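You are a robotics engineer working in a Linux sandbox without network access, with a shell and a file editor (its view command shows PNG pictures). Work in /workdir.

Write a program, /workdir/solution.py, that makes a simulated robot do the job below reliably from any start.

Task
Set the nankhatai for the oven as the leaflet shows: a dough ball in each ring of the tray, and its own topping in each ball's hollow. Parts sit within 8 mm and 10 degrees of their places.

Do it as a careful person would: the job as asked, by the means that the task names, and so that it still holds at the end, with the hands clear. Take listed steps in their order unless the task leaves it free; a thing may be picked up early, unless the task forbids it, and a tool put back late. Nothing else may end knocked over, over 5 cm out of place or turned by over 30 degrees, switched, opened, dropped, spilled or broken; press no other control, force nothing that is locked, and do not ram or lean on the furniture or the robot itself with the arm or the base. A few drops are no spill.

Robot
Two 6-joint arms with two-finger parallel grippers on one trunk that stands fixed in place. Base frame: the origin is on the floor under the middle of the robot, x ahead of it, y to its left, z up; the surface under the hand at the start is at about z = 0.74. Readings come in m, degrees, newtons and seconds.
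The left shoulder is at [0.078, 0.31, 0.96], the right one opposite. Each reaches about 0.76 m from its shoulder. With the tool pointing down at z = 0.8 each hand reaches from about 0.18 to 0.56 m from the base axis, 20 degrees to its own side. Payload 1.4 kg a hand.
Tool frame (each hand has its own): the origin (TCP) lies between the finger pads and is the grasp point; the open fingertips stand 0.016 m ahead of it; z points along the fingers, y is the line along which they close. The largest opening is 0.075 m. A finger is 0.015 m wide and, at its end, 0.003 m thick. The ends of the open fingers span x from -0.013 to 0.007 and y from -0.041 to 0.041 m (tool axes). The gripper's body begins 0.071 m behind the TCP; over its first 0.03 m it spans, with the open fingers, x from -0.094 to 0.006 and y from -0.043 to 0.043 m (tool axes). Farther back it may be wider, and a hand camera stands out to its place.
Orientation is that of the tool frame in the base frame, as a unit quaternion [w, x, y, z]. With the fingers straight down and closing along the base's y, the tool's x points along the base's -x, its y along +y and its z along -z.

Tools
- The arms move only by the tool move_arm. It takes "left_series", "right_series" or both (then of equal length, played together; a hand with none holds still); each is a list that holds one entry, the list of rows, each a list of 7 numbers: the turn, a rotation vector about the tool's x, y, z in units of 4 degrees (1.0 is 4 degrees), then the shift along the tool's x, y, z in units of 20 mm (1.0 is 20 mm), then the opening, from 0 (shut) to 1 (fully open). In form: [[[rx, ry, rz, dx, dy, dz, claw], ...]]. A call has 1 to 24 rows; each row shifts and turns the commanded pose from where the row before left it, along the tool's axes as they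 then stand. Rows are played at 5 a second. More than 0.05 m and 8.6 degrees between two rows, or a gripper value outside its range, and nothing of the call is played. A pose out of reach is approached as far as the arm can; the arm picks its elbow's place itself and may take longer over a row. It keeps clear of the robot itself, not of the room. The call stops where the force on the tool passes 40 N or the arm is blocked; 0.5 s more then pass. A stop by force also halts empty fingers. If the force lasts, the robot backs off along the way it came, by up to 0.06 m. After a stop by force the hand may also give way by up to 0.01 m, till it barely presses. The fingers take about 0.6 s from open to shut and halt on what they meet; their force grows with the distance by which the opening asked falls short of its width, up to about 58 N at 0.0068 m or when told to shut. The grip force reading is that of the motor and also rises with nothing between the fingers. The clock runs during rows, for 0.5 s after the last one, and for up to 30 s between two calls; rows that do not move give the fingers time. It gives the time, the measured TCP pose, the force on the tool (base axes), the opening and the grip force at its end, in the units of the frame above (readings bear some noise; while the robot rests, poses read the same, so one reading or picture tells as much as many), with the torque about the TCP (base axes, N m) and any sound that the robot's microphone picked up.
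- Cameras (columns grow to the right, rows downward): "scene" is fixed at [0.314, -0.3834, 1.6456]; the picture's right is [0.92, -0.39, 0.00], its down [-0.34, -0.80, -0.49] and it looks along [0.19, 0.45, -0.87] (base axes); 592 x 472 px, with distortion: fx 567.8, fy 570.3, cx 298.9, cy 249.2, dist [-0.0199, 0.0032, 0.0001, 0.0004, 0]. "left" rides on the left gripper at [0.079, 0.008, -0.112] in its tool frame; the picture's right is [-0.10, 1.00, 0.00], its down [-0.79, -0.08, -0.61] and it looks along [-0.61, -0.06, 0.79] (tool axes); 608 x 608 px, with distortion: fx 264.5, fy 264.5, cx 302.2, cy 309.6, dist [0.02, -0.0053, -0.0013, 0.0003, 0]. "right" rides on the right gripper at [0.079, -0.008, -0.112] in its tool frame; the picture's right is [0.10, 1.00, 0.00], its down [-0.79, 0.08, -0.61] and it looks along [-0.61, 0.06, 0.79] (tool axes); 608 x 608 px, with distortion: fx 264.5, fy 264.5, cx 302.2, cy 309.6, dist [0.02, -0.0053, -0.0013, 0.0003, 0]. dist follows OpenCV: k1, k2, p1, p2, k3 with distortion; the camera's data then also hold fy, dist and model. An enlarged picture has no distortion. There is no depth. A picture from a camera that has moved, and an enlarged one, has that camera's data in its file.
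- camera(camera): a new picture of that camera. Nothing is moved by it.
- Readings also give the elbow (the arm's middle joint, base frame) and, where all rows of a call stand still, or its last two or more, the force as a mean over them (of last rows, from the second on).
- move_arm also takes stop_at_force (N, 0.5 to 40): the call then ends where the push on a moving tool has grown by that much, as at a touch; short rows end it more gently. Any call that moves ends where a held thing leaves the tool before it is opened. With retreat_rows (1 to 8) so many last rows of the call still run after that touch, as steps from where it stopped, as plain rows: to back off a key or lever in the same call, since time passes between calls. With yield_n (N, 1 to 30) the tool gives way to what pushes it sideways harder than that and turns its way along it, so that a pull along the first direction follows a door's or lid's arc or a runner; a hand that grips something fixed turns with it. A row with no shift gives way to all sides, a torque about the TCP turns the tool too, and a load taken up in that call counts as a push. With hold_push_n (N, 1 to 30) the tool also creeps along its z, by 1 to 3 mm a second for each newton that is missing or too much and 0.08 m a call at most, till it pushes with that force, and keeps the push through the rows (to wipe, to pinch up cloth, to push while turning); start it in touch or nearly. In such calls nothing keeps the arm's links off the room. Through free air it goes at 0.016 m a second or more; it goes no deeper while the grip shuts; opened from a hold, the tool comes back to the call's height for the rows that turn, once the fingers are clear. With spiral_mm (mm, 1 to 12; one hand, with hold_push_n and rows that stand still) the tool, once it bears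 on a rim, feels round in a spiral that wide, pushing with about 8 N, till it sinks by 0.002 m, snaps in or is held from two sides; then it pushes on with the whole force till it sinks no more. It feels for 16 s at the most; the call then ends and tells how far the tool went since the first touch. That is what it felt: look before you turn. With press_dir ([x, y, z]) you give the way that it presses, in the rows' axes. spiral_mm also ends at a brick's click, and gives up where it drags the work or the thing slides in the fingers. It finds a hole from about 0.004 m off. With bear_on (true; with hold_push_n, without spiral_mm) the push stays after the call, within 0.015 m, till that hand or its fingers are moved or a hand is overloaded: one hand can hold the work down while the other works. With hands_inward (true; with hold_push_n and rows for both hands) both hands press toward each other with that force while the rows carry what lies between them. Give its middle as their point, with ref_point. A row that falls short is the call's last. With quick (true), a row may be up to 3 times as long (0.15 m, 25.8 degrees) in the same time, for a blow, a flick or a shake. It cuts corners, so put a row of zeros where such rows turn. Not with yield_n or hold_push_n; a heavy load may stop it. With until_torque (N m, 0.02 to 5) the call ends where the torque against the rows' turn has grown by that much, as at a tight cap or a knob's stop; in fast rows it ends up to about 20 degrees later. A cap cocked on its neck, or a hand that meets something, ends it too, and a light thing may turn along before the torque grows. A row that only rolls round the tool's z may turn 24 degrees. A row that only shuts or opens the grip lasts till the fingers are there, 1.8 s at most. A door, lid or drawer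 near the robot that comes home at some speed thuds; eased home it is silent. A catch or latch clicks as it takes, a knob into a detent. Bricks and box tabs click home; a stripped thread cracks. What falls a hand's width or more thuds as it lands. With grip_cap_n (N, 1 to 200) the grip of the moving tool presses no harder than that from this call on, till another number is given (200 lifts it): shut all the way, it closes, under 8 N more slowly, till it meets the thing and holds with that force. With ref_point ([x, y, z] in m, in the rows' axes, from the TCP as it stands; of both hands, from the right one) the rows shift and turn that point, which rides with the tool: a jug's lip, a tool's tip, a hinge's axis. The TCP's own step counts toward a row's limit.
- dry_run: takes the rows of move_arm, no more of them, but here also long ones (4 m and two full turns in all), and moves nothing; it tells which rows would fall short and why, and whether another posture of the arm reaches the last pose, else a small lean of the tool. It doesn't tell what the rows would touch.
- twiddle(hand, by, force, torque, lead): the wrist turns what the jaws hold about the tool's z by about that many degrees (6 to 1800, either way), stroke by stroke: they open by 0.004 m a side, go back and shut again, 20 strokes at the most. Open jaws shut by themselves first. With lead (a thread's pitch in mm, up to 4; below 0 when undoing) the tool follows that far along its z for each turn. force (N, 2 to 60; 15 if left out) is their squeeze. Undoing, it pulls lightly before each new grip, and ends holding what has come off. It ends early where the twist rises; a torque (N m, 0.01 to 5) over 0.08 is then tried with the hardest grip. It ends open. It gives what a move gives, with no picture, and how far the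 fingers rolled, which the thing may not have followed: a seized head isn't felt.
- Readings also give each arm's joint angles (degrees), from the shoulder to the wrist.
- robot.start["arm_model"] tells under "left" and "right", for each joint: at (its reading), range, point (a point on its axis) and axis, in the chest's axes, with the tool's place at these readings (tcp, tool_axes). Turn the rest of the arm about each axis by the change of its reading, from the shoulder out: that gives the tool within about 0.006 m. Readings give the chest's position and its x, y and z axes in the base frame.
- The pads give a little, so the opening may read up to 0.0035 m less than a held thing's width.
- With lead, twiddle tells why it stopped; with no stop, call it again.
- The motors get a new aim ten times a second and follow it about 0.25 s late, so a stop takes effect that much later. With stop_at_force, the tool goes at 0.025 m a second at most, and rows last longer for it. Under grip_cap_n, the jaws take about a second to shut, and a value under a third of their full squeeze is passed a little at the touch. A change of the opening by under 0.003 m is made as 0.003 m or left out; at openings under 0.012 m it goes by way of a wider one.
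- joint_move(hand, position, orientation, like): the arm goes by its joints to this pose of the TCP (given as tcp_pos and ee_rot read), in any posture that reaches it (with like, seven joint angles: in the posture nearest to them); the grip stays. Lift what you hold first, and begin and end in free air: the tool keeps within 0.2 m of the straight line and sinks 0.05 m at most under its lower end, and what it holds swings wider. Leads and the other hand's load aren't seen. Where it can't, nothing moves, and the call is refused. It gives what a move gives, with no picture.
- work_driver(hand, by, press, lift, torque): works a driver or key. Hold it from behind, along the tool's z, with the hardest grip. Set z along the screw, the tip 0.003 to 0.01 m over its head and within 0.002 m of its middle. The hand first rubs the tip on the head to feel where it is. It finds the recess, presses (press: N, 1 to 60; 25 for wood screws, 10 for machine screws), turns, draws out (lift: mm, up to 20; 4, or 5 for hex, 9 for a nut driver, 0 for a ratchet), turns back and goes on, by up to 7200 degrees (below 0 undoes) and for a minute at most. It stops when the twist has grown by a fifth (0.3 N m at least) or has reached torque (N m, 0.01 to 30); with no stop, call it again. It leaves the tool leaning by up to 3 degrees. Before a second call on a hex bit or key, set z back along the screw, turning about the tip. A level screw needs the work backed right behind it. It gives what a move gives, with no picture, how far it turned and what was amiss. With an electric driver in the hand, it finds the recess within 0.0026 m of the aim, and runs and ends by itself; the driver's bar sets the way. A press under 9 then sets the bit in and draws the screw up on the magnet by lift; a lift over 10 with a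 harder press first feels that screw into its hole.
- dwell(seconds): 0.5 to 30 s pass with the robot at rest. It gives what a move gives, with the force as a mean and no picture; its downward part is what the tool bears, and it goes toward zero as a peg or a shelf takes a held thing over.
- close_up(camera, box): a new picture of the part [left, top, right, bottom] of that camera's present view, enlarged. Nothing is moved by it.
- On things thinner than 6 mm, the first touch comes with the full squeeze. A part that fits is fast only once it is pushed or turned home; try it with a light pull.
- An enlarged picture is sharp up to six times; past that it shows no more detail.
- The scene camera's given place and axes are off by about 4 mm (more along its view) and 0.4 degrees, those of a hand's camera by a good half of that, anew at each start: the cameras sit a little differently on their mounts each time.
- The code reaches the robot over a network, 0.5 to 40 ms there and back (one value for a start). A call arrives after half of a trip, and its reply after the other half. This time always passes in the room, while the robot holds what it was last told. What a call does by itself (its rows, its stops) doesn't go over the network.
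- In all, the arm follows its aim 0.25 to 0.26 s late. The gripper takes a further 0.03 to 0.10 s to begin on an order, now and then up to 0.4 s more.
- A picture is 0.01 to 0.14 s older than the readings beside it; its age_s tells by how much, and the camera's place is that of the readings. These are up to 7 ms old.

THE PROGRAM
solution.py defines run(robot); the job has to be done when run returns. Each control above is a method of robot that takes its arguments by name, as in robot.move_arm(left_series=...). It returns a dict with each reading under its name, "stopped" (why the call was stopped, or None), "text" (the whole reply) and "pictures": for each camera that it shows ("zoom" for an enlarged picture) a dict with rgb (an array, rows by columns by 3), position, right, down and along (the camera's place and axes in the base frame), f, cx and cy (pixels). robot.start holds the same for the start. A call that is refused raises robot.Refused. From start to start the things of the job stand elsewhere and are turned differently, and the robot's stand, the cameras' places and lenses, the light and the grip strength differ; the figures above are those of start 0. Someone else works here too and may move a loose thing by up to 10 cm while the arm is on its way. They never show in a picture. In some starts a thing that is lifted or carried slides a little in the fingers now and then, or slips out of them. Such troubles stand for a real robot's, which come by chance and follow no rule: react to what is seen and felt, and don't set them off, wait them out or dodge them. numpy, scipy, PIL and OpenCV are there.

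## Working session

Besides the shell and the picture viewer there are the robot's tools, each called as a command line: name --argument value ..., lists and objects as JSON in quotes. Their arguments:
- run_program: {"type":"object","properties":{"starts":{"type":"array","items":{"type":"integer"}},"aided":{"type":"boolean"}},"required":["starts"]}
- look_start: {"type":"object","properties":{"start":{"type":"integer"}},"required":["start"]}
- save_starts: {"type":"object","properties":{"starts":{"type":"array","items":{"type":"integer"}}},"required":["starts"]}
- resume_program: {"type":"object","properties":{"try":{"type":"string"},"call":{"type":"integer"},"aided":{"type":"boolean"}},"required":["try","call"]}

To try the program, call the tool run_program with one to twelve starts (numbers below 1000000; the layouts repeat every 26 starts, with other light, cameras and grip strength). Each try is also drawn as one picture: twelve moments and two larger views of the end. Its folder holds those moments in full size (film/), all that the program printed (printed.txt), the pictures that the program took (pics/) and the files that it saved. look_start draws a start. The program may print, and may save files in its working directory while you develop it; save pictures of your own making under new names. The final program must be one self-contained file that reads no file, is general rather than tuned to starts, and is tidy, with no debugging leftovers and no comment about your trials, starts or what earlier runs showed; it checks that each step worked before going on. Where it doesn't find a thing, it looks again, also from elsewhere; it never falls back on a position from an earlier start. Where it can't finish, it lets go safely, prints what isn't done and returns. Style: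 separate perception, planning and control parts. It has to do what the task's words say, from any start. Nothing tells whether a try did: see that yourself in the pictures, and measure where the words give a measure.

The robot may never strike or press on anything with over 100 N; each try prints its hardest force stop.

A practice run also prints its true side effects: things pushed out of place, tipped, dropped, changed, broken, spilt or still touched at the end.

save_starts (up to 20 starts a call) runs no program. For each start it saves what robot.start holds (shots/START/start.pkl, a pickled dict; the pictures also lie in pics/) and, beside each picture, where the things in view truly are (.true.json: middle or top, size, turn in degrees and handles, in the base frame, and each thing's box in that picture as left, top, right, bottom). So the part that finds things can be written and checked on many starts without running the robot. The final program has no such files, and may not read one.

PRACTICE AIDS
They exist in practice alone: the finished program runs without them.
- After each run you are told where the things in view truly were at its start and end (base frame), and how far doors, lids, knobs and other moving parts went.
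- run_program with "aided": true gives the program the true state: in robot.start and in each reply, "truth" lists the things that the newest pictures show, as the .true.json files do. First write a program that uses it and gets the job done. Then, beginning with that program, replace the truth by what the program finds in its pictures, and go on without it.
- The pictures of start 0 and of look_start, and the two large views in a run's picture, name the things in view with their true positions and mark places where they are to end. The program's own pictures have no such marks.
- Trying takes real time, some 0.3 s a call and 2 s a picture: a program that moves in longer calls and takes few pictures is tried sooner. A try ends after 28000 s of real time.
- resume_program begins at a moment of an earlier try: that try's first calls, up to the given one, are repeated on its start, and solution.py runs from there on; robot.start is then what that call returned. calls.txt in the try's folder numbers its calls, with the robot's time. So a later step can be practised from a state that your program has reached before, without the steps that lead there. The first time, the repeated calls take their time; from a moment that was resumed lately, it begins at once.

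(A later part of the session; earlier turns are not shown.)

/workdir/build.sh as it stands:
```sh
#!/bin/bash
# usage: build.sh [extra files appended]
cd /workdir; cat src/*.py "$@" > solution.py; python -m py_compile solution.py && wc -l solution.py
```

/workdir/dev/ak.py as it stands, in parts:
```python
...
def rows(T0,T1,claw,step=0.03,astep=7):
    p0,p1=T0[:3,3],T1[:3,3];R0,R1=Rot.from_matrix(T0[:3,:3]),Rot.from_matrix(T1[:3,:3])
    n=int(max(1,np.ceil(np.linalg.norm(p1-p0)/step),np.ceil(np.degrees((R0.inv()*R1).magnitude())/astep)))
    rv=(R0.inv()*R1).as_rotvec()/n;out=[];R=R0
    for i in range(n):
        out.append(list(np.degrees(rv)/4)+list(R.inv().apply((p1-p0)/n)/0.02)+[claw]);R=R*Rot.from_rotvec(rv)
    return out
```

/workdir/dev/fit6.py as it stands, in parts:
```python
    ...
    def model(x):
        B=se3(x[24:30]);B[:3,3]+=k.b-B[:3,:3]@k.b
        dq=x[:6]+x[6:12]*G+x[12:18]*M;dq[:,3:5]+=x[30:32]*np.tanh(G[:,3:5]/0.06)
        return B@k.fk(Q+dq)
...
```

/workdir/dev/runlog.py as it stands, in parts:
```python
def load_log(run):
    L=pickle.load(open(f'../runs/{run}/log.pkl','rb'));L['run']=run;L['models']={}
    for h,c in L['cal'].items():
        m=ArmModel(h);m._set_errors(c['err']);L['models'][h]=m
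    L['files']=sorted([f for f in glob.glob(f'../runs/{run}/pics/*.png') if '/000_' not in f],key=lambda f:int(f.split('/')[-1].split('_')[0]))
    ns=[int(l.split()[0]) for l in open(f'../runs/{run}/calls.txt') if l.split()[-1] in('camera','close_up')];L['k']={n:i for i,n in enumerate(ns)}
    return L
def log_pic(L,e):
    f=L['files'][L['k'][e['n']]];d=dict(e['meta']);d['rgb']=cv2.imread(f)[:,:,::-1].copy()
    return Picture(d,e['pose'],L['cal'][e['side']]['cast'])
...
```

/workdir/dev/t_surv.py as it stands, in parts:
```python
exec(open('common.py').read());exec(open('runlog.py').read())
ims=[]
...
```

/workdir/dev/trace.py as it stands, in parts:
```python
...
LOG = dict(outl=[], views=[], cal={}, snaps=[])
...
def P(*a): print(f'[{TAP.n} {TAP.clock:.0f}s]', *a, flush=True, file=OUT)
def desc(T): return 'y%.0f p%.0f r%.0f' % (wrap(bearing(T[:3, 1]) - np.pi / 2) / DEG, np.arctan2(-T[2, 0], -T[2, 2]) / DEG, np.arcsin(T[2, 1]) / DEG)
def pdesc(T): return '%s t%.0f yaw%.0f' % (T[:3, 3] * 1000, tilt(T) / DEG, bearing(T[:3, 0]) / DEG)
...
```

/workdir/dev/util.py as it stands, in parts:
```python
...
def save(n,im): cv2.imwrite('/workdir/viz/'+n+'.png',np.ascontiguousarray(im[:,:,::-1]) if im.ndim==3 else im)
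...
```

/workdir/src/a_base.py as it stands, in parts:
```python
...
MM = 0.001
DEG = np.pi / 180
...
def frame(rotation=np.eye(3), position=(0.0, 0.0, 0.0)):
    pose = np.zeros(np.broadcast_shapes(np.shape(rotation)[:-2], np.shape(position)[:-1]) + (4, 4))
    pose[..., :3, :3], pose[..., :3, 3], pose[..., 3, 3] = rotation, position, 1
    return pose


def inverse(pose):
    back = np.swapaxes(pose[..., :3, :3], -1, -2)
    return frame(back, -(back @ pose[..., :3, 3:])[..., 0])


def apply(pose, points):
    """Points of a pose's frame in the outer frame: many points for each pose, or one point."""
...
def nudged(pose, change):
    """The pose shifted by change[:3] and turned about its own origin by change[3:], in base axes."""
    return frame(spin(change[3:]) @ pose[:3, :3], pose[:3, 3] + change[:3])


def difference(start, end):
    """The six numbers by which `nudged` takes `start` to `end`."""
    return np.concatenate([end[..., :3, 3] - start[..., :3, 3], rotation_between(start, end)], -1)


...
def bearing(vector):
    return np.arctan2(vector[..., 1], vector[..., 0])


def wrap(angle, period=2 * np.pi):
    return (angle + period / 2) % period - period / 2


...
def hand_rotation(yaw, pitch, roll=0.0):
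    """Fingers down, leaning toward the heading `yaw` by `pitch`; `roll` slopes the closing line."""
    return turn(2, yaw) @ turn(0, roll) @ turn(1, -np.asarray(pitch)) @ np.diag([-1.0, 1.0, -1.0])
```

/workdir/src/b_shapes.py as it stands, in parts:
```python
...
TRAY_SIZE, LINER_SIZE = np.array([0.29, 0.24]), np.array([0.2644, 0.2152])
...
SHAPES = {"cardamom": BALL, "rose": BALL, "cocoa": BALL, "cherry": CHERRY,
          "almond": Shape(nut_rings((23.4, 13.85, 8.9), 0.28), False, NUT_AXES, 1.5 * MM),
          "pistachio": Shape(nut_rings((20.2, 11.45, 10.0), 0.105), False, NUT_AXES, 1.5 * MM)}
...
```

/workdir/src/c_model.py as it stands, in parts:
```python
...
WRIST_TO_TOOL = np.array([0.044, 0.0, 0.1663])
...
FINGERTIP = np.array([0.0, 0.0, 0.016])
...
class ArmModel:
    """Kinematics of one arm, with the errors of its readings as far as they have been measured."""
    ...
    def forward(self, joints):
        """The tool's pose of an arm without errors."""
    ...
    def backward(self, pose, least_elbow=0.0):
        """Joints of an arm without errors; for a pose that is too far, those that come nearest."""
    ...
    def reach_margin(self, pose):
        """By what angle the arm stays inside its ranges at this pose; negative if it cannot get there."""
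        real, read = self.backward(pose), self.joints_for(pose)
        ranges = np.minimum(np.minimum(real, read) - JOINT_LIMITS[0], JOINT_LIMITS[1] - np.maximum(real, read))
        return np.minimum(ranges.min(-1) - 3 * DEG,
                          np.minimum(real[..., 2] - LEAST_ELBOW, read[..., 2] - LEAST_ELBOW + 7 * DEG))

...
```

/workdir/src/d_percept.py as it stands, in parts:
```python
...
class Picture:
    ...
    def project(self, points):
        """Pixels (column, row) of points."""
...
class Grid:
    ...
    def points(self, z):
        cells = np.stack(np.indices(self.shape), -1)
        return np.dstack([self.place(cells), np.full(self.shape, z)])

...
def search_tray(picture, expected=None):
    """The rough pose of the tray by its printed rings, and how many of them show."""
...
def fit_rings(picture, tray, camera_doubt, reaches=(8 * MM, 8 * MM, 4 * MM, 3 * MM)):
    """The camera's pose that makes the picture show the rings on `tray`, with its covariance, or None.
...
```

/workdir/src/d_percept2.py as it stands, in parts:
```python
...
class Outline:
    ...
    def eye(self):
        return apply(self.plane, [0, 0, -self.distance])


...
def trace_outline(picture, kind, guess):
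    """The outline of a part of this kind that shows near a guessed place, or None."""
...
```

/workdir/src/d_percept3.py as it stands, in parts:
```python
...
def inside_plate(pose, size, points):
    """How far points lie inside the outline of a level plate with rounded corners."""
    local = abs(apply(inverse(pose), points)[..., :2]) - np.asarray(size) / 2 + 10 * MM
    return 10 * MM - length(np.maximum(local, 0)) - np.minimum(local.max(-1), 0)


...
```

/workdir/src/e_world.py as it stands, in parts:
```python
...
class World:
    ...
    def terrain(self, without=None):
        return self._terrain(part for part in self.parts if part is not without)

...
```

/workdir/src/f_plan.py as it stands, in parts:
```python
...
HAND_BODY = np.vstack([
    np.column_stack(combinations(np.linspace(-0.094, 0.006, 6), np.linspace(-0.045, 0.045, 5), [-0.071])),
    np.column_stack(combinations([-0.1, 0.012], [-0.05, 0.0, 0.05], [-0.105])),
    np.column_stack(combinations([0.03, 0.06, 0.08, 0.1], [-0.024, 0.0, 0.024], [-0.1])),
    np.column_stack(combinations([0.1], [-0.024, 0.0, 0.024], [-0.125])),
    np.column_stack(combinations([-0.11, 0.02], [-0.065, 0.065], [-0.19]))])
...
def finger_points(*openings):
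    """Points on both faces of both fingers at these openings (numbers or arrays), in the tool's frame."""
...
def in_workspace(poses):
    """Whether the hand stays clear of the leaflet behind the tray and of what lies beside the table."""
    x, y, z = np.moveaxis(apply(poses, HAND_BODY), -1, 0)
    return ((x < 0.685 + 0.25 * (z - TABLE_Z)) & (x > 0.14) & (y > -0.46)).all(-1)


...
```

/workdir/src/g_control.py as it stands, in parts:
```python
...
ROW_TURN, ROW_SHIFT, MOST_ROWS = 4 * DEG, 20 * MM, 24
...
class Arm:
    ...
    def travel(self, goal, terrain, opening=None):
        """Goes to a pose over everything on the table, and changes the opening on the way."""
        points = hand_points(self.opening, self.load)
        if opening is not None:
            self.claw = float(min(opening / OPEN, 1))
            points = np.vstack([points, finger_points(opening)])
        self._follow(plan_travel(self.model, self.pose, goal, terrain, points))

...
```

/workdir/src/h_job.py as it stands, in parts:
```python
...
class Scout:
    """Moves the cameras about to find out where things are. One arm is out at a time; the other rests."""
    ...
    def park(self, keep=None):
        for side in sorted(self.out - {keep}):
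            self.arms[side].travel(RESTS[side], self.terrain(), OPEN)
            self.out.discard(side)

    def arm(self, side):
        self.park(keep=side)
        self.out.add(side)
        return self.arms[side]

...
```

```bash
cd /workdir; sed -n '6,20p' runs/021_start2/trace.txt | sed 's/  */ /g' | cut -c1-170; echo; awk -F'[[ ]' '$2>=187 && $2<=207' runs/021_start2/trace.txt | sed 's/  */ /g' | cut -c1-170; echo;  awk -F'[[ ]' '$2>=533 && $2<=586' runs/021_start2/trace.txt | sed 's/  */ /g' | cut -c1-170; cat runs/021_start2/printed.txt | head -5; grep -c . runs/021_start2/trace.txt
```

```text
[78 176s] inspect cardamom [ 469.8 427.4 756.5] t0 yaw0 48 | err [ 1.5 0.9 0.5] true t0 dyaw 0 
[78 176s] PLAN cardamom left w41.4 gap9.0 y83 p31 r0 r0.12 -> ring 0 [ 615.4 133.4 752.5] t0 yaw-99 y-16 p31 r0 drop 0.8 risk 0.21 1.8s
[80 181s] remeasure cardamom [ 0.2 0.1 -0.2] 99 | err [ 1.7 1.0 0.3] true t0 dyaw 0
[81 184s] settle True calls 1 miss [ 1.0 0.2 0.4] rot [ 0.2 0.1 -0.0] elbow 103 F [-2.5, -0.9, 0.0]
[82 185s] opening 38.9 -> 37.2 calls 1 0.9s grip 1.1
[83 185s] hold [-0.2 1.7 -0.1] [ 1.1 0.3 -2.7] 99 w37.2/1.1N t1 | err [ 2.9 1.7 -0.9] true t0 dyaw 0
[86 190s] observe: gone ['almo(437,168,757)0.83', 'almo(633,195,756)0.81', 'almo(456,175,755)0.74'] new []
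[87 190s] hold [ 0.1 0.1 -0.4] [ 0.1 -0.1 0.1] 99 w37.4/1.4N t34 | err [ 0.7 0.8 -2.2] true t35 dyaw 0
[90 197s] hold [ 0.3 -0.1 -0.1] [ 0.2 -0.4 -0.1] 99 w37.4/1.7N t1 | err [ 2.9 -1.7 -0.8] true t1 dyaw 0
[91 200s] settle True calls 1 miss [-1.0 -1.0 1.0] rot [-0.0 0.0 -0.2] elbow 68 F [-3.6, 1.8, 0.7]
[92 201s] opening 48.4 -> 48.3 calls 1 0.9s grip 0.1
[98 211s] inspect cardamom [ 610.2 133.0 752.5] t0 yaw-101 24 | err [ 0.5 -0.6 0.5] true t0 dyaw 0 PLACE off [-5.3 -0.3 0.0] turn 0.0 ring None
[98 211s] PLAN cardamom left w41.4 gap9.0 y-41 p36 r0 r0.14 -> ring 0 [ 615.4 133.4 752.5] t0 yaw-84 y-23 p36 r0 drop 0.8 risk 0.24 1.8s
[100 219s] remeasure cardamom [ 0.4 0.8 0.1] 99 | err [ 0.9 0.2 0.6] true t0 dyaw 0
[104 226s] settle True calls 4 miss [ 1.4 -0.1 0.5] rot [ 0.4 0.0 0.2] elbow 75 F [-3.4, 0.6, 1.4]

[187 393s] inspect cardamom [ 487.4 330.7 756.5] t0 yaw-2 63 | err [ 2.4 0.1 0.5] true t0 dyaw 0 
[187 393s] PLAN cardamom left w41.4 gap9.0 y-10 p48 r-0 r0.18 -> ring 2 [634.5 -35.7 752.5] t0 yaw-24 y-32 p48 r-0 drop 0.8 risk 0.42 1.0s
[189 396s] remeasure cardamom [ 0.3 0.2 -0.7] 99 | err [ 2.7 0.3 -0.2] true t0 dyaw 0
[190 398s] settle True calls 1 miss [ 0.9 0.4 0.3] rot [ 0.3 -0.2 0.0] elbow 137 F [-3.8, 0.4, 1.8]
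[191 400s] opening 38.9 -> 39.1 calls 1 1.5s grip 0.0
[192 400s] hold [ 0.0 0.0 0.0] [ 0.0 0.0 0.0] BAD99,BAD99 w39.1/0.0N t0 | err [ 2.6 1.1 -0.2] true t0 dyaw 0
[197 410s] no outline cardamom [ 474.7 19.3 945.4]
[197 410s] hold [ 0.0 0.0 0.0] [ 0.0 0.0 0.0] w39.1/0.1N t69 | err [-149.8 -30.2 193.4] true t0 dyaw 0
[200 416s] no outline cardamom [ 507.6 264.6 912.6]
[200 416s] hold [ 0.0 0.0 0.0] [ 0.0 0.0 0.0] w39.1/0.1N t56 | err [ 21.0 -66.2 156.6] true t0 dyaw 0
[201 417s] opening 48.4 -> 48.1 calls 1 1.0s grip 0.1
[202 418s] TRANSFER FAILED
[207 426s] inspect cardamom [ 488.1 330.5 756.5] t0 yaw-1 66 | err [ 2.0 -0.1 0.5] true t0 dyaw 0 
[207 426s] PLAN cardamom left w41.4 gap9.0 y-23 p45 r-0 r0.16 -> ring 2 [634.5 -35.7 752.5] t0 yaw-9 y-31 p45 r-0 drop 0.8 risk 0.43 1.4s

[533 1056s] inspect almond [ 343.5 60.1 744.5] t0 yaw-121 9,20 | err [-0.7 0.6 0.5] true t0 dyaw -0 
[533 1056s] PLAN almond left w13.8 gap9.0 y63 p-31 r1 r0.26 -> ring 0 [ 615.4 132.4 762.5] t4 yaw-84 y100 p-30 r-3 drop 2.6 risk 0.57 1.1s
[537 1069s] remeasure almond [ 1.3 0.5 0.4] 99 | err [ 0.6 1.1 0.8] true t0 dyaw -0
[539 1073s] settle True calls 2 miss [ 0.9 -0.3 -1.3] rot [-0.1 -0.0 0.1] elbow 111 F [-1.8, 0.6, 2.2]
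[540 1074s] opening 12.3 -> 13.0 calls 1 0.9s grip 5.8
[541 1074s] hold [-1.0 -0.0 0.1] [ 0.1 0.2 -2.4] 99 w13.0/5.8N t0 | err [-0.5 1.1 -0.1] true t1 dyaw -1
[545 1080s] hold [ 0.1 0.1 -0.3] [-0.0 0.2 -0.0] 99 w13.0/5.7N t30 | err [-0.2 0.3 -0.1] true t29 dyaw -1
[547 1084s] observe: gone ['almo(751,46,785)0.50'] new ['almo(757,7,744)0.53']
[548 1084s] hold [ 0.0 0.1 -0.1] [-0.0 0.1 -0.1] 99 w13.0/6.2N t4 | err [ 0.4 -0.1 -0.1] true t3 dyaw -0
[554 1097s] settle True calls 6 miss [-0.1 -0.1 0.2] rot [-0.1 0.1 -0.2] elbow 60 F [-3.8, 0.5, 1.5]
[555 1098s] opening 20.8 -> 21.0 calls 1 1.0s grip 0.1
[561 1108s] inspect almond [ 610.4 131.9 762.5] t1 yaw-86 25 | err [-3.3 -0.7 0.5] true t0 dyaw -1 PLACE off [-5.0 -0.5 0.1] turn 2.9 ring None
[561 1108s] PLAN almond left w23.4 gap9.0 y4 p34 r0 r0.94 -> ring 0 [ 615.4 132.4 762.5] t0 yaw-84 y6 p33 r-0 drop 0.8 risk 1.05 2.8s
[563 1114s] remeasure almond [ 2.1 1.0 -1.3] 99 | err [-1.2 0.3 -0.8] true t0 dyaw -1
[567 1121s] settle True calls 4 miss [ 1.0 0.4 1.0] rot [ 0.5 -0.5 0.1] elbow 71 F [-3.6, 1.1, 0.5]
[568 1122s] opening 21.9 -> 22.1 calls 1 0.9s grip 0.1
[569 1122s] hold [ 0.0 0.0 0.0] [ 0.0 0.0 0.0] BAD99,BAD6 w22.1/0.1N t1 | err [-7.2 -2.2 -3.8] true t68 dyaw -38
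[573 1131s] observe: gone [] new ['almo(621,135,762)0.85']
[574 1131s] no outline almond [ 566.7 95.7 876.4]
[574 1131s] hold [ 0.0 0.0 0.0] [ 0.0 0.0 0.0] w22.1/0.0N t47 | err [-53.2 -39.6 111.4] true t68 dyaw -162
[577 1136s] hold [ 0.0 0.0 0.0] [ 0.0 0.0 0.0] BAD99,BAD99 w22.1/0.0N t53 | err [-106.4 -53.6 128.7] true t68 dyaw -163
[581 1147s] settle True calls 2 miss [ 0.3 -0.1 0.9] rot [-0.0 -0.2 0.4] elbow 71 F [-0.9, -0.6, 0.5]
[582 1147s] opening 30.4 -> 30.0 calls 1 0.7s grip 0.0
[583 1149s] TRANSFER FAILED
[586 1154s] observe: gone ['almo(610,132,763)0.98'] new []
[586 1154s] inspect almond [ 610.4 131.9 762.5] GONE | err [-9.3 -3.7 -2.5] true t68 dyaw -38
Traceback (most recent call last):
  File "solution.py", line 2030, in run
    try: _run(TAP)
         ~~~~^^^^^
  File "solution.py", line 1899, in run
563
```

View /workdir/runs/021_start18/film.png

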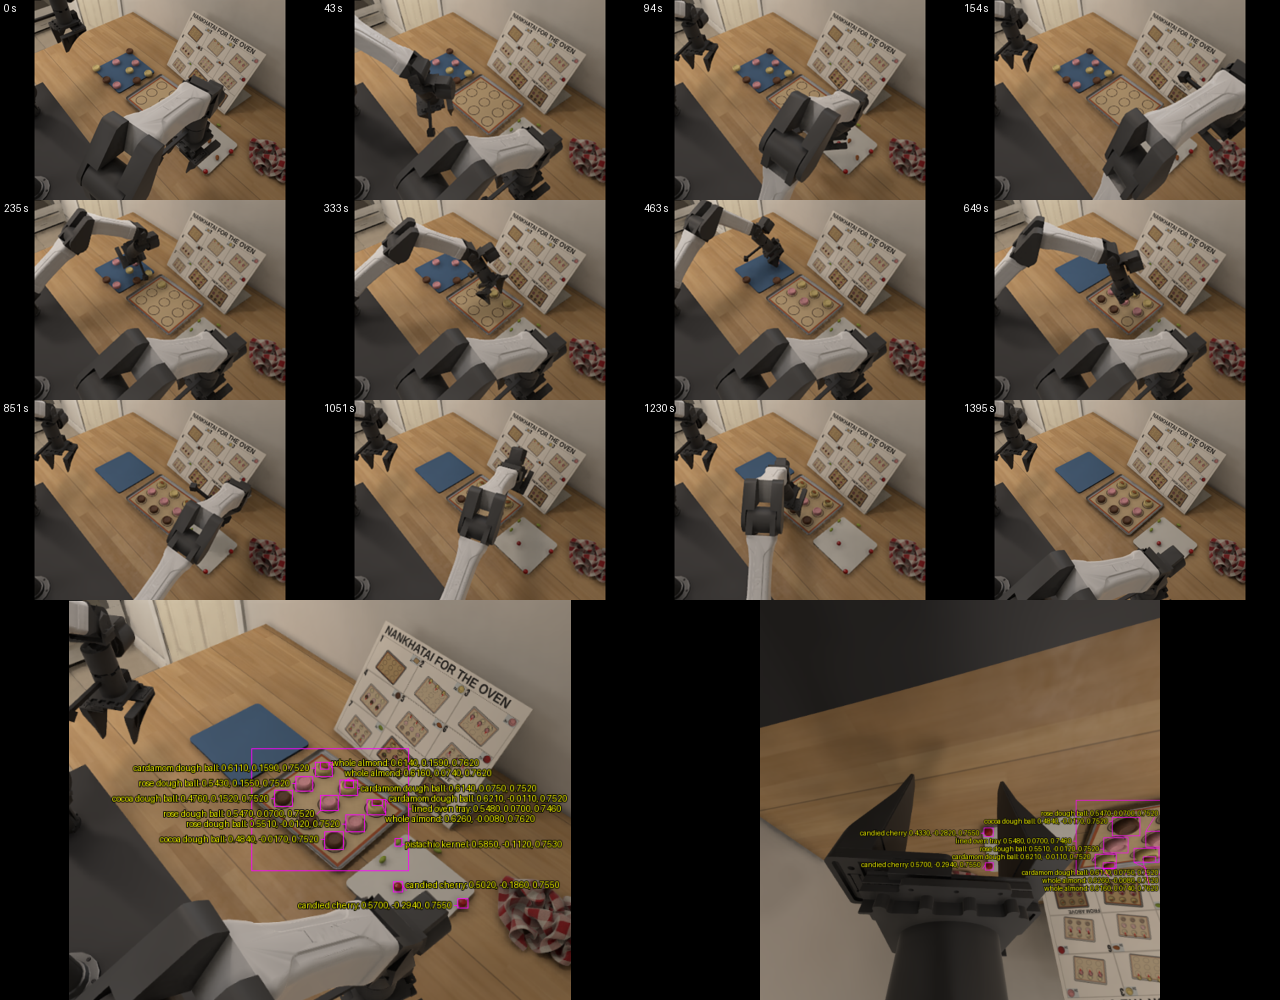

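```bash
cd /workdir; grep calibrated runs/021*/trace.txt | sed 's/  */ /g' | cut -c1-150; cat > dev/exp11.py <<'E'
def rows_to(arm, goal):
    pose = arm.model.forward(arm.aim); e = difference(pose, goal); shift, twist = e.reshape(2, 3) @ pose[:3, :3]
    return [[*map(float, twist / ROW_TURN), *map(float, shift / ROW_SHIFT), 1.0]]
def _run(robot):
    s = Scout(robot); s.park(); arm = s.arm('right'); m = arm.model; rng = np.random.default_rng(1); LOG['dry'] = []
    arm.travel(frame(hand_rotation(30 * DEG, 0), [0.36, -0.1, 0.84]), s.terrain())
    n = 0; seen = {}
    while n < 500:
        pose = frame(hand_rotation(rng.uniform(-60, 150) * DEG, rng.uniform(-46, 51) * DEG, rng.normal(0, 8) * DEG), [rng.uniform(0.2, 0.45), rng.uniform(-0.3, 0.3), rng.uniform(0.755, 0.9)])
        if m.reach_margin(pose) < 0: continue
        n += 1
        try: t = robot.dry_run(right_series=[rows_to(arm, pose)])['text']
        except robot.Refused as e: t = 'REFUSED ' + str(e)
        LOG['dry'].append((pose, t)); key = ''.join(c for c in t if c.isalpha())[:150]
        if key not in seen: seen[key] = 1; P(pdesc(pose), desc(pose), t[:500])
    goal = frame(hand_rotation(0, 20 * DEG), [0.8, -0.2, 0.9])
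    pose = m.forward(arm.aim); e = difference(pose, goal); rows = []
    for k in range(20):
        shift, twist = (e / 20).reshape(2, 3) @ pose[:3, :3]; rows.append([*map(float, twist / ROW_TURN), *map(float, shift / ROW_SHIFT), 1.0]); pose = nudged(pose, e / 20)
    r = robot.move_arm(right_series=[rows]); P(r['stopped'], r['text'][:900])
    r = robot.move_arm(right_series=[[[0, 0, 0, 0, 0, -1, 1]] * 3]); P(r['stopped'], r['text'][:900])
E
./build.sh dev/trace.py dev/exp11.py
```

```text
runs/021_start1/trace.txt:[23 46s] calibrated left [ 10.0 6.4 1.2 2.6 0.9 0.9 0.6 1.0 1.0 0.3] cast [ 12.1 21.0]
runs/021_start1/trace.txt:[45 93s] calibrated right [ 17.5 4.3 2.6 0.4 0.8 0.8 1.4 0.9 0.4 0.5] cast [ 12.9 19.7]
runs/021_start18/trace.txt:[25 52s] calibrated left [ 9.1 1.2 2.7 0.7 1.1 0.8 0.7 0.5 0.1 1.1] cast [ 17.2 33.1]
runs/021_start18/trace.txt:[49 108s] calibrated right [ 7.7 2.8 4.4 0.4 0.9 1.0 0.6 0.1 0.3 0.7] cast [ 19.8 30.0]
runs/021_start2/trace.txt:[24 48s] calibrated left [ 15.9 3.2 4.9 0.9 0.4 0.2 0.6 0.4 0.5 0.6] cast [ 11.4 24.9]
runs/021_start2/trace.txt:[48 101s] calibrated right [ 6.5 4.2 5.3 2.0 1.4 0.3 0.8 0.2 0.6 0.2] cast [ 10.2 24.1]
runs/021_start6/trace.txt:[24 46s] calibrated left [ 11.9 5.2 3.3 1.1 3.4 0.6 1.2 0.7 0.4 0.8] cast [ 14.4 27.2]
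runs/021_start6/trace.txt:[49 104s] calibrated right [ 8.7 2.7 1.7 0.5 0.9 0.9 0.1 0.8 0.6 0.8] cast [ 14.2 25.0]
2053 solution.py
```

run_program --starts '[6]' --aided true

```text
start 6: the program ran to its end; ended at 27 s after 505 calls; force stops 0; side effects: none; picture: runs/022_start6/film.png
truly, at the start (base frame, m): lined oven tray middle [0.54, 0.125, 0.746], turned -90.0 degrees; cardamom dough ball middle [0.54, 0.384, 0.756], turned -131.0 degrees; whole almond middle [0.518, -0.049, 0.752], turned 20.0 degrees; cardamom dough ball middle [0.609, 0.346, 0.756], turned -90.0 degrees; whole almond middle [0.575, -0.1, 0.752], turned 93.0 degrees; cardamom dough ball middle [0.461, 0.494, 0.756], turned -90.0 degrees; whole almond middle [0.595, -0.211, 0.752], turned -1.0 degrees; rose dough ball middle [0.52, 0.525, 0.756], turned -7.0 degrees; candied cherry middle [0.431, -0.051, 0.755], turned -140.0 degrees; rose dough ball middle [0.534, 0.455, 0.756], turned -127.0 degrees; candied cherry middle [0.494, -0.157, 0.755], turned 55.0 degrees; rose dough ball middle [0.609, 0.42, 0.756], turned -90.0 degrees; candied cherry middle [0.421, -0.204, 0.755], turned 30.0 degrees; cocoa dough ball middle [0.622, 0.482, 0.756], turned -7.0 degrees; pistachio kernel middle [0.563, -0.21, 0.753], turned -87.0 degrees; cocoa dough ball middle [0.43, 0.334, 0.756], turned -32.0 degrees
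truly, at the end (base frame, m): lined oven tray middle [0.54, 0.125, 0.746], turned -90.0 degrees; cardamom dough ball middle [0.54, 0.384, 0.756], turned -131.0 degrees; whole almond middle [0.518, -0.049, 0.752], turned 20.0 degrees; cardamom dough ball middle [0.609, 0.346, 0.756], turned -90.0 degrees; whole almond middle [0.575, -0.1, 0.752], turned 93.0 degrees; cardamom dough ball middle [0.461, 0.494, 0.756], turned -90.0 degrees; whole almond middle [0.595, -0.211, 0.752], turned -1.0 degrees; rose dough ball middle [0.52, 0.525, 0.756], turned -7.0 degrees; candied cherry middle [0.431, -0.051, 0.755], turned -140.0 degrees; rose dough ball middle [0.534, 0.455, 0.756], turned -127.0 degrees; candied cherry middle [0.494, -0.157, 0.755], turned 55.0 degrees; rose dough ball middle [0.609, 0.42, 0.756], turned -90.0 degrees; candied cherry middle [0.421, -0.204, 0.755], turned 30.0 degrees; cocoa dough ball middle [0.622, 0.482, 0.756], turned -7.0 degrees; pistachio kernel middle [0.563, -0.21, 0.753], turned -87.0 degrees; cocoa dough ball middle [0.43, 0.334, 0.756], turned -32.0 degrees
```

```bash
cd /workdir; cat runs/022_start6/trace.txt | cut -c1-520 | grep -v '^left' | head -60
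```

```text
[4 8s] [ 437.2 -112.9  816.4] t134 yaw-135 y47 p46 r3 every row is in reach
[11 8s] [241.1 -74.9 800.9] t140 yaw-61 y115 p-40 r5 right hand would fall short: row 1 (row 1: the arm would meet the robot's body; short by 0.014 m and 11.0 degrees; no clear posture reaches the last pose from here; it does with the tool turned by [11.0, 23.0, -16.0] degrees about the base axes)
[12 8s] [ 201.5 -142.5  816.1] t151 yaw-94 y85 p-29 r2 right hand would fall short: row 1 (row 1: the arm would meet the robot's body; short by 0.016 m and 6.0 degrees; no clear posture reaches the last pose from here)
[504 26s] None clock: 25.6
right_tcp_pos: [0.5395, -0.1371, 0.8724]
right_ee_rot: [0.08, -0.155, 0.985, 0.006]
right_wrist_force: [-2.0, -0.7, 1.2]
right_ft_torque: [0.03, -0.04, 0.0]
right_grip_width: 0.0749
right_grip_force: 0.0
right_joint angles: [19.0, 70.2, 0.0, 18.1, 82.5, 90.8, 1.0]
right_elbow: [0.3141, -0.213, 1.049]
right hand out of reach, approached as far as the arm can: row 9 (row 9: the arm can't take that pose from this posture; short by 0.02 m and 2.0 degrees)
right joints allow a turn about the tool's z of: [120.0, -120.0]
chest position: [0.0, -0.0, 0.96]
chest axes: [[1.0, 0.0, 0.0], [0.0, 1
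[505 26s] None clock: 26.5
right_tcp_pos: [0.5325, -0.1395, 0.8875]
right_ee_rot: [0.075, -0.155, 0.985, 0.006]
right_wrist_force: [-1.7, -0.8, 2.0]
right_ft_torque: [0.05, -0.07, 0.0]
right_grip_width: 0.0749
right_grip_force: 0.0
right_joint angles: [18.9, 69.5, 0.0, 16.0, 86.0, 90.8, 1.0]
right_elbow: [0.3131, -0.213, 1.0521]
right hand out of reach, approached as far as the arm can: row 2 (row 2: joint 4 at its end (1 is at the shoulder); short by 0.02 m and 0.0 degrees)
right joints allow a turn about the tool's z of: [10.0, -10.0]
chest position: [0.0, -0.0, 0.96]
chest axes: [[1.0, 0.0, 0.0], [0.0, 1.0, 0
[505 26s] real 64s cpu 3s
```

```bash
cd /workdir/dev; cat common.py | head -20; cat > t_body.py <<'E'
exec(open('common.py').read())
L=pickle.load(open('../runs/022_start6/log.pkl','rb'));m=ArmModel('right')
def desc(T): return 'y%.0f p%.0f r%.0f' % (wrap(bearing(T[:3, 1]) - np.pi / 2) / DEG, np.arctan2(-T[2, 0], -T[2, 2]) / DEG, np.arcsin(T[2, 1]) / DEG)
R=[]
for pose,t in L['dry']:
    P=apply(pose,HAND_BODY);c=apply(pose,-WRIST_TO_TOOL);k=P[:,0].argmin()
    R.append(('body' in t,'in reach' in t,P[k,0],P[k,1],P[k,2],c,pose,t,in_workspace(pose)))
print(sum(r[0] for r in R),sum(r[1] for r in R),len(R))
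for r in sorted(R,key=lambda r:-r[2]):
    if not r[1] and r[2]>0.10: print(r[0],r[8],np.round(np.array(r[2:5])*1000),np.round(r[5]*1000),np.round(r[6][:3,3]*1000),desc(r[6]),np.round(m.backward(r[6])/DEG),r[7][42:105])
print('free with smallest x')
for r in sorted([r for r in R if r[1]],key=lambda r:r[2])[:14]: print(np.round(np.array(r[2:5])*1000),np.round(r[5]*1000),np.round(r[6][:3,3]*1000),desc(r[6]))
E
python t_body.py
```

```text
import sys,pickle,json,time,glob
sys.path.insert(0,'/workdir/dev')
exec(''.join(open(f).read() for f in sorted(glob.glob('/workdir/src/*.py'))))
from util import loadpic,save,scat
np.set_printoptions(precision=2,suppress=True,linewidth=220,floatmode='fixed',sign=' ')
54 446 500
True True [ 175.00   30.00  871.00] [ 279.00   31.00  925.00] [228.00 -20.00 768.00] y135 p14 r25 [ 57.00  48.00  90.00  63.00  71.00 -79.00]  the arm would meet the robot's body; short by 0.003 m and 2.0 
True True [ 163.00 -207.00  878.00] [ 252.00 -239.00  947.00] [ 230.00 -238.00  776.00] y127 p20 r6 [  18.00   10.00  147.00   35.00   73.00 -110.00]  the arm would meet the robot's body; short by 0.014 m and 7.0 
True True [ 162.00 -106.00  972.00] [227.00 -69.00 915.00] [ 217.00 -197.00  800.00] y87 p-33 r2 [ 54.00  34.00 122.00  54.00 106.00 -29.00]  the arm would meet the robot's body; short by 0.008 m and 3.0 
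True True [ 161.00   88.00  952.00] [ 249.00   61.00  926.00] [257.00 -28.00 780.00] y123 p-13 r16 [ 62.00  49.00  87.00  64.00  94.00 -61.00]  the arm would meet the robot's body; short by 0.004 m and 3.0 
True True [159.00 -36.00 980.00] [233.00 -60.00 924.00] [ 225.00    0.00  764.00] y103 p36 r-2 [ 54.00  23.00 137.00  -7.00  65.00 -43.00]  the arm would meet the robot's body; short by 0.01 m and 4.0 d
True True [ 155.00 -230.00  990.00] [ 242.00 -251.00  956.00] [ 244.00 -293.00  789.00] y123 p3 r7 [  15.00    4.00  150.00   34.00   90.00 -108.00]  the arm would meet the robot's body; short by 0.018 m and 7.0 
True True [149.00 -64.00 995.00] [216.00 -25.00 941.00] [ 201.00 -143.00  816.00] y85 p-29 r2 [ 60.00  34.00 113.00  60.00 100.00 -23.00]  the arm would meet the robot's body; short by 0.016 m and 6.0 
True False [ 135.00 -211.00 1029.00] [ 213.00 -160.00 1013.00] [ 203.00 -177.00  842.00] y77 p9 r2 [ 42.00  -7.00 144.00  38.00  84.00 -34.00]  the arm would meet the robot's body; short by 0.008 m and 2.0 
True False [ 131.00 -414.00  957.00] [ 205.00 -360.00  980.00] [ 205.00 -277.00  829.00] y83 p44 r4 [ -23.00   -6.00  152.00   51.00   49.00 -111.00]  the arm would meet the robot's body; short by 0.023 m and 7.0 
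True False [ 129.00   67.00  863.00] [ 238.00   70.00  969.00] [ 270.00  128.00  810.00] y28 p34 r13 [  64.00   33.00  107.00    5.00  101.00   37.00]  the arm would meet the robot's body; short by 0.022 m and 3.0 
True False [ 125.00 -227.00  827.00] [ 230.00 -252.00  933.00] [ 266.00 -153.00  797.00] y32 p44 r25 [ 16.00   3.00 169.00 -34.00  60.00   5.00]  the arm would meet the robot's body; short by 0.028 m and 11.0
True False [ 125.00 -130.00  837.00] [ 246.00 -147.00  926.00] [ 265.00 -112.00  759.00] y-10 p19 r13 [ 39.00  15.00 149.00  -6.00  96.00  50.00]  the arm would meet the robot's body; short by 0.028 m and 10.0
True False [ 120.00 -304.00  953.00] [ 211.00 -294.00  976.00] [ 256.00 -239.00  819.00] y51 p39 r-0 [  2.00 -21.00 166.00   7.00  62.00 -42.00]  the arm would meet the robot's body; short by 0.012 m and 3.0 
True False [ 119.00   68.00  916.00] [ 195.00  111.00  951.00] [ 290.00   85.00  810.00] y-18 p50 r2 [  72.00   45.00   87.00   46.00  140.00   89.00]  the arm would meet the robot's body; short by 0.061 m and 21.0
True False [ 119.00   18.00  961.00] [206.00 -22.00 961.00] [255.00 -89.00 811.00] y113 p-13 r-7 [ 62.00  24.00 121.00  38.00 105.00 -49.00]  the arm would meet the robot's body; short by 0.006 m and 5.0 
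True False [ 118.00 -135.00  943.00] [191.00 -99.00 895.00] [ 208.00 -236.00  792.00] y90 p-38 r-9 [ 57.00  32.00 134.00  43.00 116.00 -23.00]  the arm would meet the robot's body; short by 0.032 m and 11.0
True False [ 117.00 -210.00  816.00] [ 224.00 -215.00  923.00] [ 266.00 -181.00  760.00] y17 p32 r7 [ 27.00   8.00 165.00 -25.00  89.00  12.00]  the arm would meet the robot's body; short by 0.045 m and 11.0
True False [ 117.00 -292.00  949.00] [ 227.00 -286.00 1053.00] [ 266.00 -293.00  885.00] y-10 p28 r-0 [  5.00 -29.00 149.00  32.00  97.00  13.00]  the arm would meet the robot's body; short by 0.014 m and 3.0 
True False [116.00 -34.00 928.00] [209.00 -36.00 947.00] [ 253.00   45.00  802.00] y47 p46 r9 [ 61.00  20.00 140.00 -27.00  94.00  15.00]  the arm would meet the robot's body; short by 0.034 m and 9.0 
True False [116.00 -56.00 921.00] [205.00 -49.00 951.00] [266.00  -0.00 798.00] y49 p41 r-5 [ 60.00  16.00 142.00 -19.00 101.00   5.00]  the arm would meet the robot's body; short by 0.009 m and 3.0 
True False [ 114.00  188.00  937.00] [ 208.00  179.00  921.00] [ 250.00  147.00  757.00] y130 p-3 r-4 [ 73.00  65.00  57.00  56.00  95.00 -57.00]  the arm would meet the robot's body; short by 0.038 m and 13.0
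True False [ 113.00  102.00  868.00] [ 193.00   56.00  895.00] [225.00 -88.00 807.00] y104 p-44 r2 [ 69.00  54.00  90.00  76.00 112.00 -27.00]  the arm would meet the robot's body; short by 0.014 m and 9.0 
True False [ 112.00  249.00  992.00] [ 195.00  224.00  951.00] [ 208.00  265.00  785.00] y108 p26 r-9 [ 76.00  66.00  49.00  38.00  83.00 -32.00]  the arm would meet the robot's body; short by 0.065 m and 13.0
True False [ 108.00  107.00  853.00] [ 198.00   75.00  970.00] [ 259.00   66.00  810.00] y-26 p35 r7 [  70.00   37.00   97.00   43.00  125.00   97.00]  the arm would meet the robot's body; short by 0.029 m and 9.0 
True False [ 106.00   46.00  936.00] [ 195.00   62.00  963.00] [ 241.00  132.00  812.00] y56 p44 r0 [ 70.00  30.00 117.00 -10.00  99.00  10.00]  the arm would meet the robot's body; short by 0.035 m and 7.0 
True False [104.00 -89.00 849.00] [178.00 -25.00 965.00] [264.00 -75.00 824.00] y-1 p45 r-19 [  67.00   19.00  127.00   29.00  138.00   58.00]  the arm would meet the robot's body; short by 0.02 m and 11.0 
True False [ 104.00  202.00  906.00] [ 193.00  170.00  919.00] [ 253.00   72.00  791.00] y117 p-27 r-4 [ 74.00  69.00  49.00  80.00 111.00 -39.00]  the arm would meet the robot's body; short by 0.018 m and 8.0 
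True False [104.00 -88.00 833.00] [213.00 -42.00 929.00] [227.00 -14.00 760.00] y38 p25 r4 [ 59.00  23.00 135.00  -3.00  95.00  21.00]  the arm would meet the robot's body; short by 0.046 m and 7.0 
True False [ 103.00 -224.00  972.00] [ 196.00 -240.00  977.00] [ 208.00 -293.00  814.00] y-55 p32 r-7 [ 24.00 -14.00 158.00  35.00 122.00  77.00]  the arm would meet the robot's body; short by 0.02 m and 7.0 d
True False [ 103.00   89.00  882.00] [ 191.00   57.00  900.00] [241.00 -75.00 801.00] y115 p-40 r5 [ 70.00  52.00  92.00  70.00 114.00 -40.00]  the arm would meet the robot's body; short by 0.014 m and 11.0
True False [ 102.00   86.00  921.00] [ 186.00   40.00  921.00] [228.00 -33.00 771.00] y108 p-14 r-6 [ 70.00  39.00 107.00  41.00 103.00 -37.00]  the arm would meet the robot's body; short by 0.023 m and 11.0
True False [ 101.00 -113.00  923.00] [ 212.00 -194.00  987.00] [ 201.00 -182.00  816.00] y-46 p9 r0 [ 35.00  -7.00 150.00  35.00  99.00  81.00]  the arm would meet the robot's body; short by 0.012 m and 5.0 
free with smallest x
[  34.00 -114.00  998.00] [ 128.00  -94.00 1003.00] [ 218.00 -145.00  866.00] y149 p-22 r-1
[  67.00 -126.00  972.00] [ 192.00 -102.00 1054.00] [ 203.00 -136.00  886.00] y-7 p20 r-11
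[ 67.00 -75.00 957.00] [ 187.00  -86.00 1049.00] [ 206.00 -106.00  879.00] y1 p21 r-7
[ 69.00 -46.00 996.00] [ 159.00  -55.00 1023.00] [219.00 -61.00 862.00] y36 p30 r-14
[   72.00    10.00  1037.00] [  164.00    31.00  1026.00] [ 222.00   15.00  865.00] y148 p-5 r-6
[  80.00  -62.00 1049.00] [ 172.00  -77.00 1030.00] [ 205.00 -127.00  868.00] y127 p-5 r1
[  81.00  132.00  964.00] [ 169.00  123.00  994.00] [ 238.00  154.00  839.00] y38 p40 r-6
[  88.00   64.00  884.00] [ 188.00   81.00  997.00] [ 240.00   28.00  841.00] y-19 p37 r-12
[  89.00 -184.00 1023.00] [ 167.00 -240.00 1021.00] [ 227.00 -274.00  864.00] y98 p1 r-19
[  90.00   47.00  939.00] [ 194.00  -20.00 1027.00] [213.00 -19.00 856.00] y-41 p19 r4
[   90.00     5.00  1021.00] [ 181.00  -24.00 1019.00] [ 225.00 -114.00  880.00] y119 p-21 r2
[  91.00 -170.00  891.00] [ 209.00 -125.00  974.00] [ 220.00 -129.00  803.00] y30 p17 r-3
[  91.00 -184.00  918.00] [ 203.00 -151.00 1015.00] [ 238.00 -180.00  849.00] y18 p23 r-13
[ 92.00 -56.00 871.00] [ 160.00  -30.00 1004.00] [253.00 -45.00 859.00] y-5 p48 r-3
```

```bash
cd /workdir/dev; cat util.py | head -30; cat > t_hold.py <<'E'
exec(open('common.py').read());exec(open('runlog.py').read())
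ims=[]
def draw(L,e,size=256):
    pic=log_pic(L,e);im=pic.rgb.astype(np.uint8).copy();o=trace_outline(pic,e['kind'],e['guess'])
    im=np.clip(im*1.3,0,255).astype(np.uint8)
    if o:
        for p in pic.project(apply(o.plane,np.column_stack([o.points,0*o.points[:,0]]))): cv2.circle(im,(int(p[0]),int(p[1])),2,(0,255,0),-1)
    if e.get('fits'):
        P=pic.project(apply(e['fits'][-1]['pose'],SHAPES[e['kind']].corners));cv2.polylines(im,[cv2.convexHull(P.astype(np.int32))],True,(0,255,255),1)
    F=pic.project(apply(e['tool'],finger_points(e['opening']))).reshape(4,-1,2)
    for f in F[[0,2]]: cv2.polylines(im,[f.astype(np.int32)],False,(255,0,255),1)
    im=cv2.resize(im,(size,size),interpolation=cv2.INTER_AREA);cv2.putText(im,str(e['n']),(3,14),0,0.5,(255,255,255),1);return im
for a in sys.argv[1:]:
    run,ns=a.split(':');L=load_log(run)
    for n in ns.split(','): ims.append(draw(L,[e for e in L['outl'] if e['n']==int(n)][0],320))
while len(ims)%4: ims.append(0*ims[0])
save('a',np.vstack([np.hstack(ims[k:k+4]) for k in range(0,len(ims),4)]))
E
python t_hold.py 021_start6:473,477,481,502,506,510,394,398 021_start18:383,387,519 021_start2:192
```

```text
import json,cv2,numpy as np,pickle
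def loadpic(f):
    f=f.replace('.png','')
    d=json.load(open(f+'.json'))
    for k in ['position','right','down','along','dist']:
        if k in d: d[k]=np.array(d[k],float)
    d['rgb']=cv2.imread(f+'.png')[:,:,::-1].copy()
    return d
def proj(p,X):
    R=np.array([p['right'],p['down'],p['along']]);c=(np.asarray(X)-p['position'])@R.T
    x=c[...,0]/c[...,2];y=c[...,1]/c[...,2]
    k1,k2,p1,p2,k3=p.get('dist',np.zeros(5));r=x*x+y*y;g=1+k1*r+k2*r*r+k3*r**3
    xd=x*g+2*p1*x*y+p2*(r+2*x*x);yd=y*g+p1*(r+2*y*y)+2*p2*x*y
    return np.stack([p['f']*xd+p['cx'],p.get('fy',p['f'])*yd+p['cy']],-1)
def ortho(p,x0,x1,y0,y1,z,res=0.0005):
    xs=np.arange(x1,x0,-res);ys=np.arange(y1,y0,-res)
    X,Y=np.meshgrid(xs,ys,indexing='ij');uv=proj(p,np.stack([X,Y,np.full_like(X,z)],-1)).astype(np.float32)
    return cv2.remap(p['rgb'],uv[...,0],uv[...,1],cv2.INTER_LINEAR),xs,ys
def save(n,im): cv2.imwrite('/workdir/viz/'+n+'.png',np.ascontiguousarray(im[:,:,::-1]) if im.ndim==3 else im)
def scat(x,y,c=None,title='',w=300,h=240):
    im=np.full((h,w,3),255,np.uint8);x=np.asarray(x,float);y=np.asarray(y,float);x0,x1,y0,y1=x.min(),x.max(),y.min(),y.max()
    for i in range(len(x)):
        col=(0,0,0) if c is None else ((220,0,0) if c[i]>0 else (0,0,220))
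        cv2.circle(im,(int(40+(x[i]-x0)/(x1-x0+1e-9)*(w-50)),int(h-20-(y[i]-y0)/(y1-y0+1e-9)*(h-40))),2,col,-1)
    for t,p in((f'{y1:.2f}',(0,24)),(f'{y0:.2f}',(0,h-20)),(f'{x0:.2f}',(35,h-4)),(f'{x1:.2f}',(w-45,h-4)),(title,(90,12))): cv2.putText(im,t,p,0,0.4,(0,0,0))
    cv2.rectangle(im,(0,0),(w-1,h-1),(150,150,150));return im
```

View /workdir/viz/a.png

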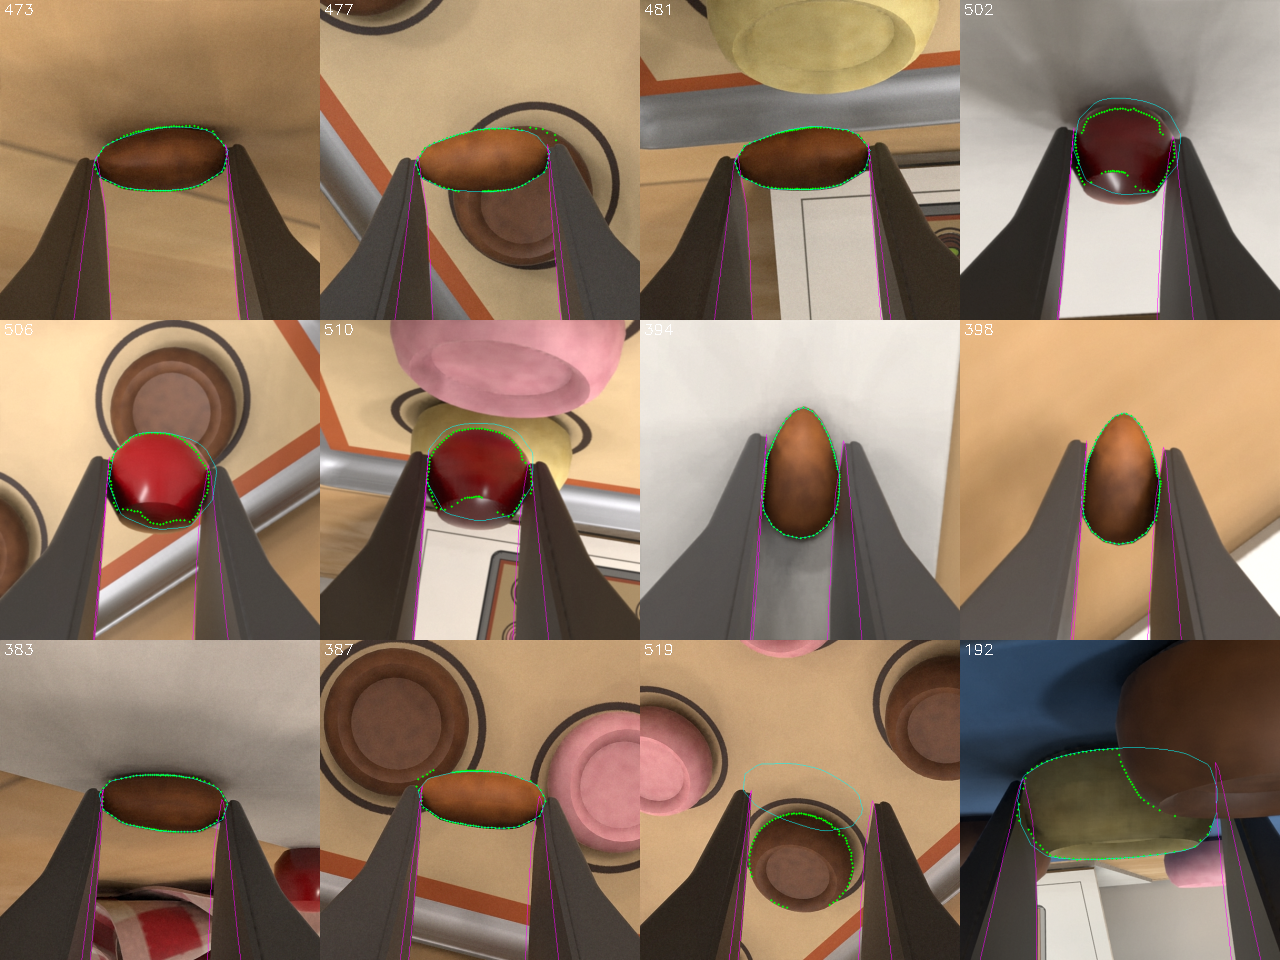

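```bash
cd /workdir/dev; cat > t_sight.py <<'E'
exec(open('common.py').read());exec(open('runlog.py').read())
for run in sys.argv[1:]:
    L=load_log(run);tray=L['table'][0];out=[]
    for e in L['views'][10:]:
        if not len(e['load']): continue
        pic=log_pic(L,e);m=L['models'][e['side']];tip=apply(inverse(m.mount),FINGERTIP);p=apply(e['pose'],tip)
        if p[2]>0.80 or inside_plate(tray,TRAY_SIZE,p)<0: continue
        t0=time.time();f=fit_rings(pic,tray,np.r_[[3*MM]*3,[0.7*DEG]*3],(6*MM,4*MM,3*MM));t1=time.time()
        g,c=search_tray(pic,tray);t2=time.time()
        if f:
            d=apply(f[0],tip)-p;v=f[0][:3,:3]@tip;J=np.hstack([np.eye(3),-np.cross(np.eye(3),v)*1]);sd=np.sqrt(np.diag(J@f[1]@J.T))
        print(e['n'],e['side'][0],np.round(p*1000),'cam z %.0f'%(e['pose'][2,3]*1000),'count %.1f'%c,(d*1000,sd*1000) if f else None,'%.2f %.2f'%(t1-t0,t2-t1))
E
python t_sight.py 021_start2 | sed 's/array//g; s/  */ /g' | head -30
```

```text
89 l [ 618.00 134.00 764.00] cam z 833 count 5.9 (([-0.08, -0.00, -0.17]), ([ 0.03, 0.03, 0.06])) 0.04 0.33
112 l [ 616.00 129.00 760.00] cam z 820 count 6.3 (([-0.43, -0.49, 0.17]), ([ 0.03, 0.04, 0.05])) 0.04 0.36
146 l [ 627.00 45.00 763.00] cam z 815 count 6.0 (([-0.26, -0.37, 0.06]), ([ 0.02, 0.02, 0.03])) 0.12 0.59
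239 l [636.00 -42.00 763.00] cam z 791 count 3.8 (([-0.27, -0.23, 0.39]), ([ 0.03, 0.04, 0.03])) 0.06 0.33
266 l [ 550.00 133.00 755.00] cam z 894 count 6.6 (([-0.39, 0.07, -0.31]), ([ 0.11, 0.06, 0.15])) 0.02 0.18
294 l [ 560.00 41.00 763.00] cam z 846 count 7.9 (([-0.16, -0.04, 0.20]), ([ 0.02, 0.02, 0.03])) 0.02 0.21
324 l [570.00 -45.00 762.00] cam z 818 count 5.7 (([-0.38, 0.04, 0.07]), ([ 0.03, 0.04, 0.05])) 0.02 0.35
352 l [ 484.00 121.00 758.00] cam z 881 count 7.8 (([-0.35, -0.22, -0.25]), ([ 0.06, 0.06, 0.15])) 0.05 0.63
379 l [ 494.00 36.00 762.00] cam z 898 count 8.0 (([-0.23, 0.14, -0.02]), ([ 0.11, 0.08, 0.20])) 0.05 0.33
462 l [502.00 -55.00 760.00] cam z 819 count 4.9 None 0.00 0.28
493 r [636.00 -33.00 783.00] cam z 833 count 4.9 None 0.00 0.20
547 l [ 617.00 129.00 779.00] cam z 925 count 8.4 (([ 0.06, -0.23, -0.01]), ([ 0.11, 0.09, 0.16])) 0.02 0.17
605 r [ 626.00 52.00 782.00] cam z 811 count 5.5 None 0.00 0.20
632 l [ 506.00 81.00 785.00] cam z 930 count 8.5 None 0.01 0.21
```

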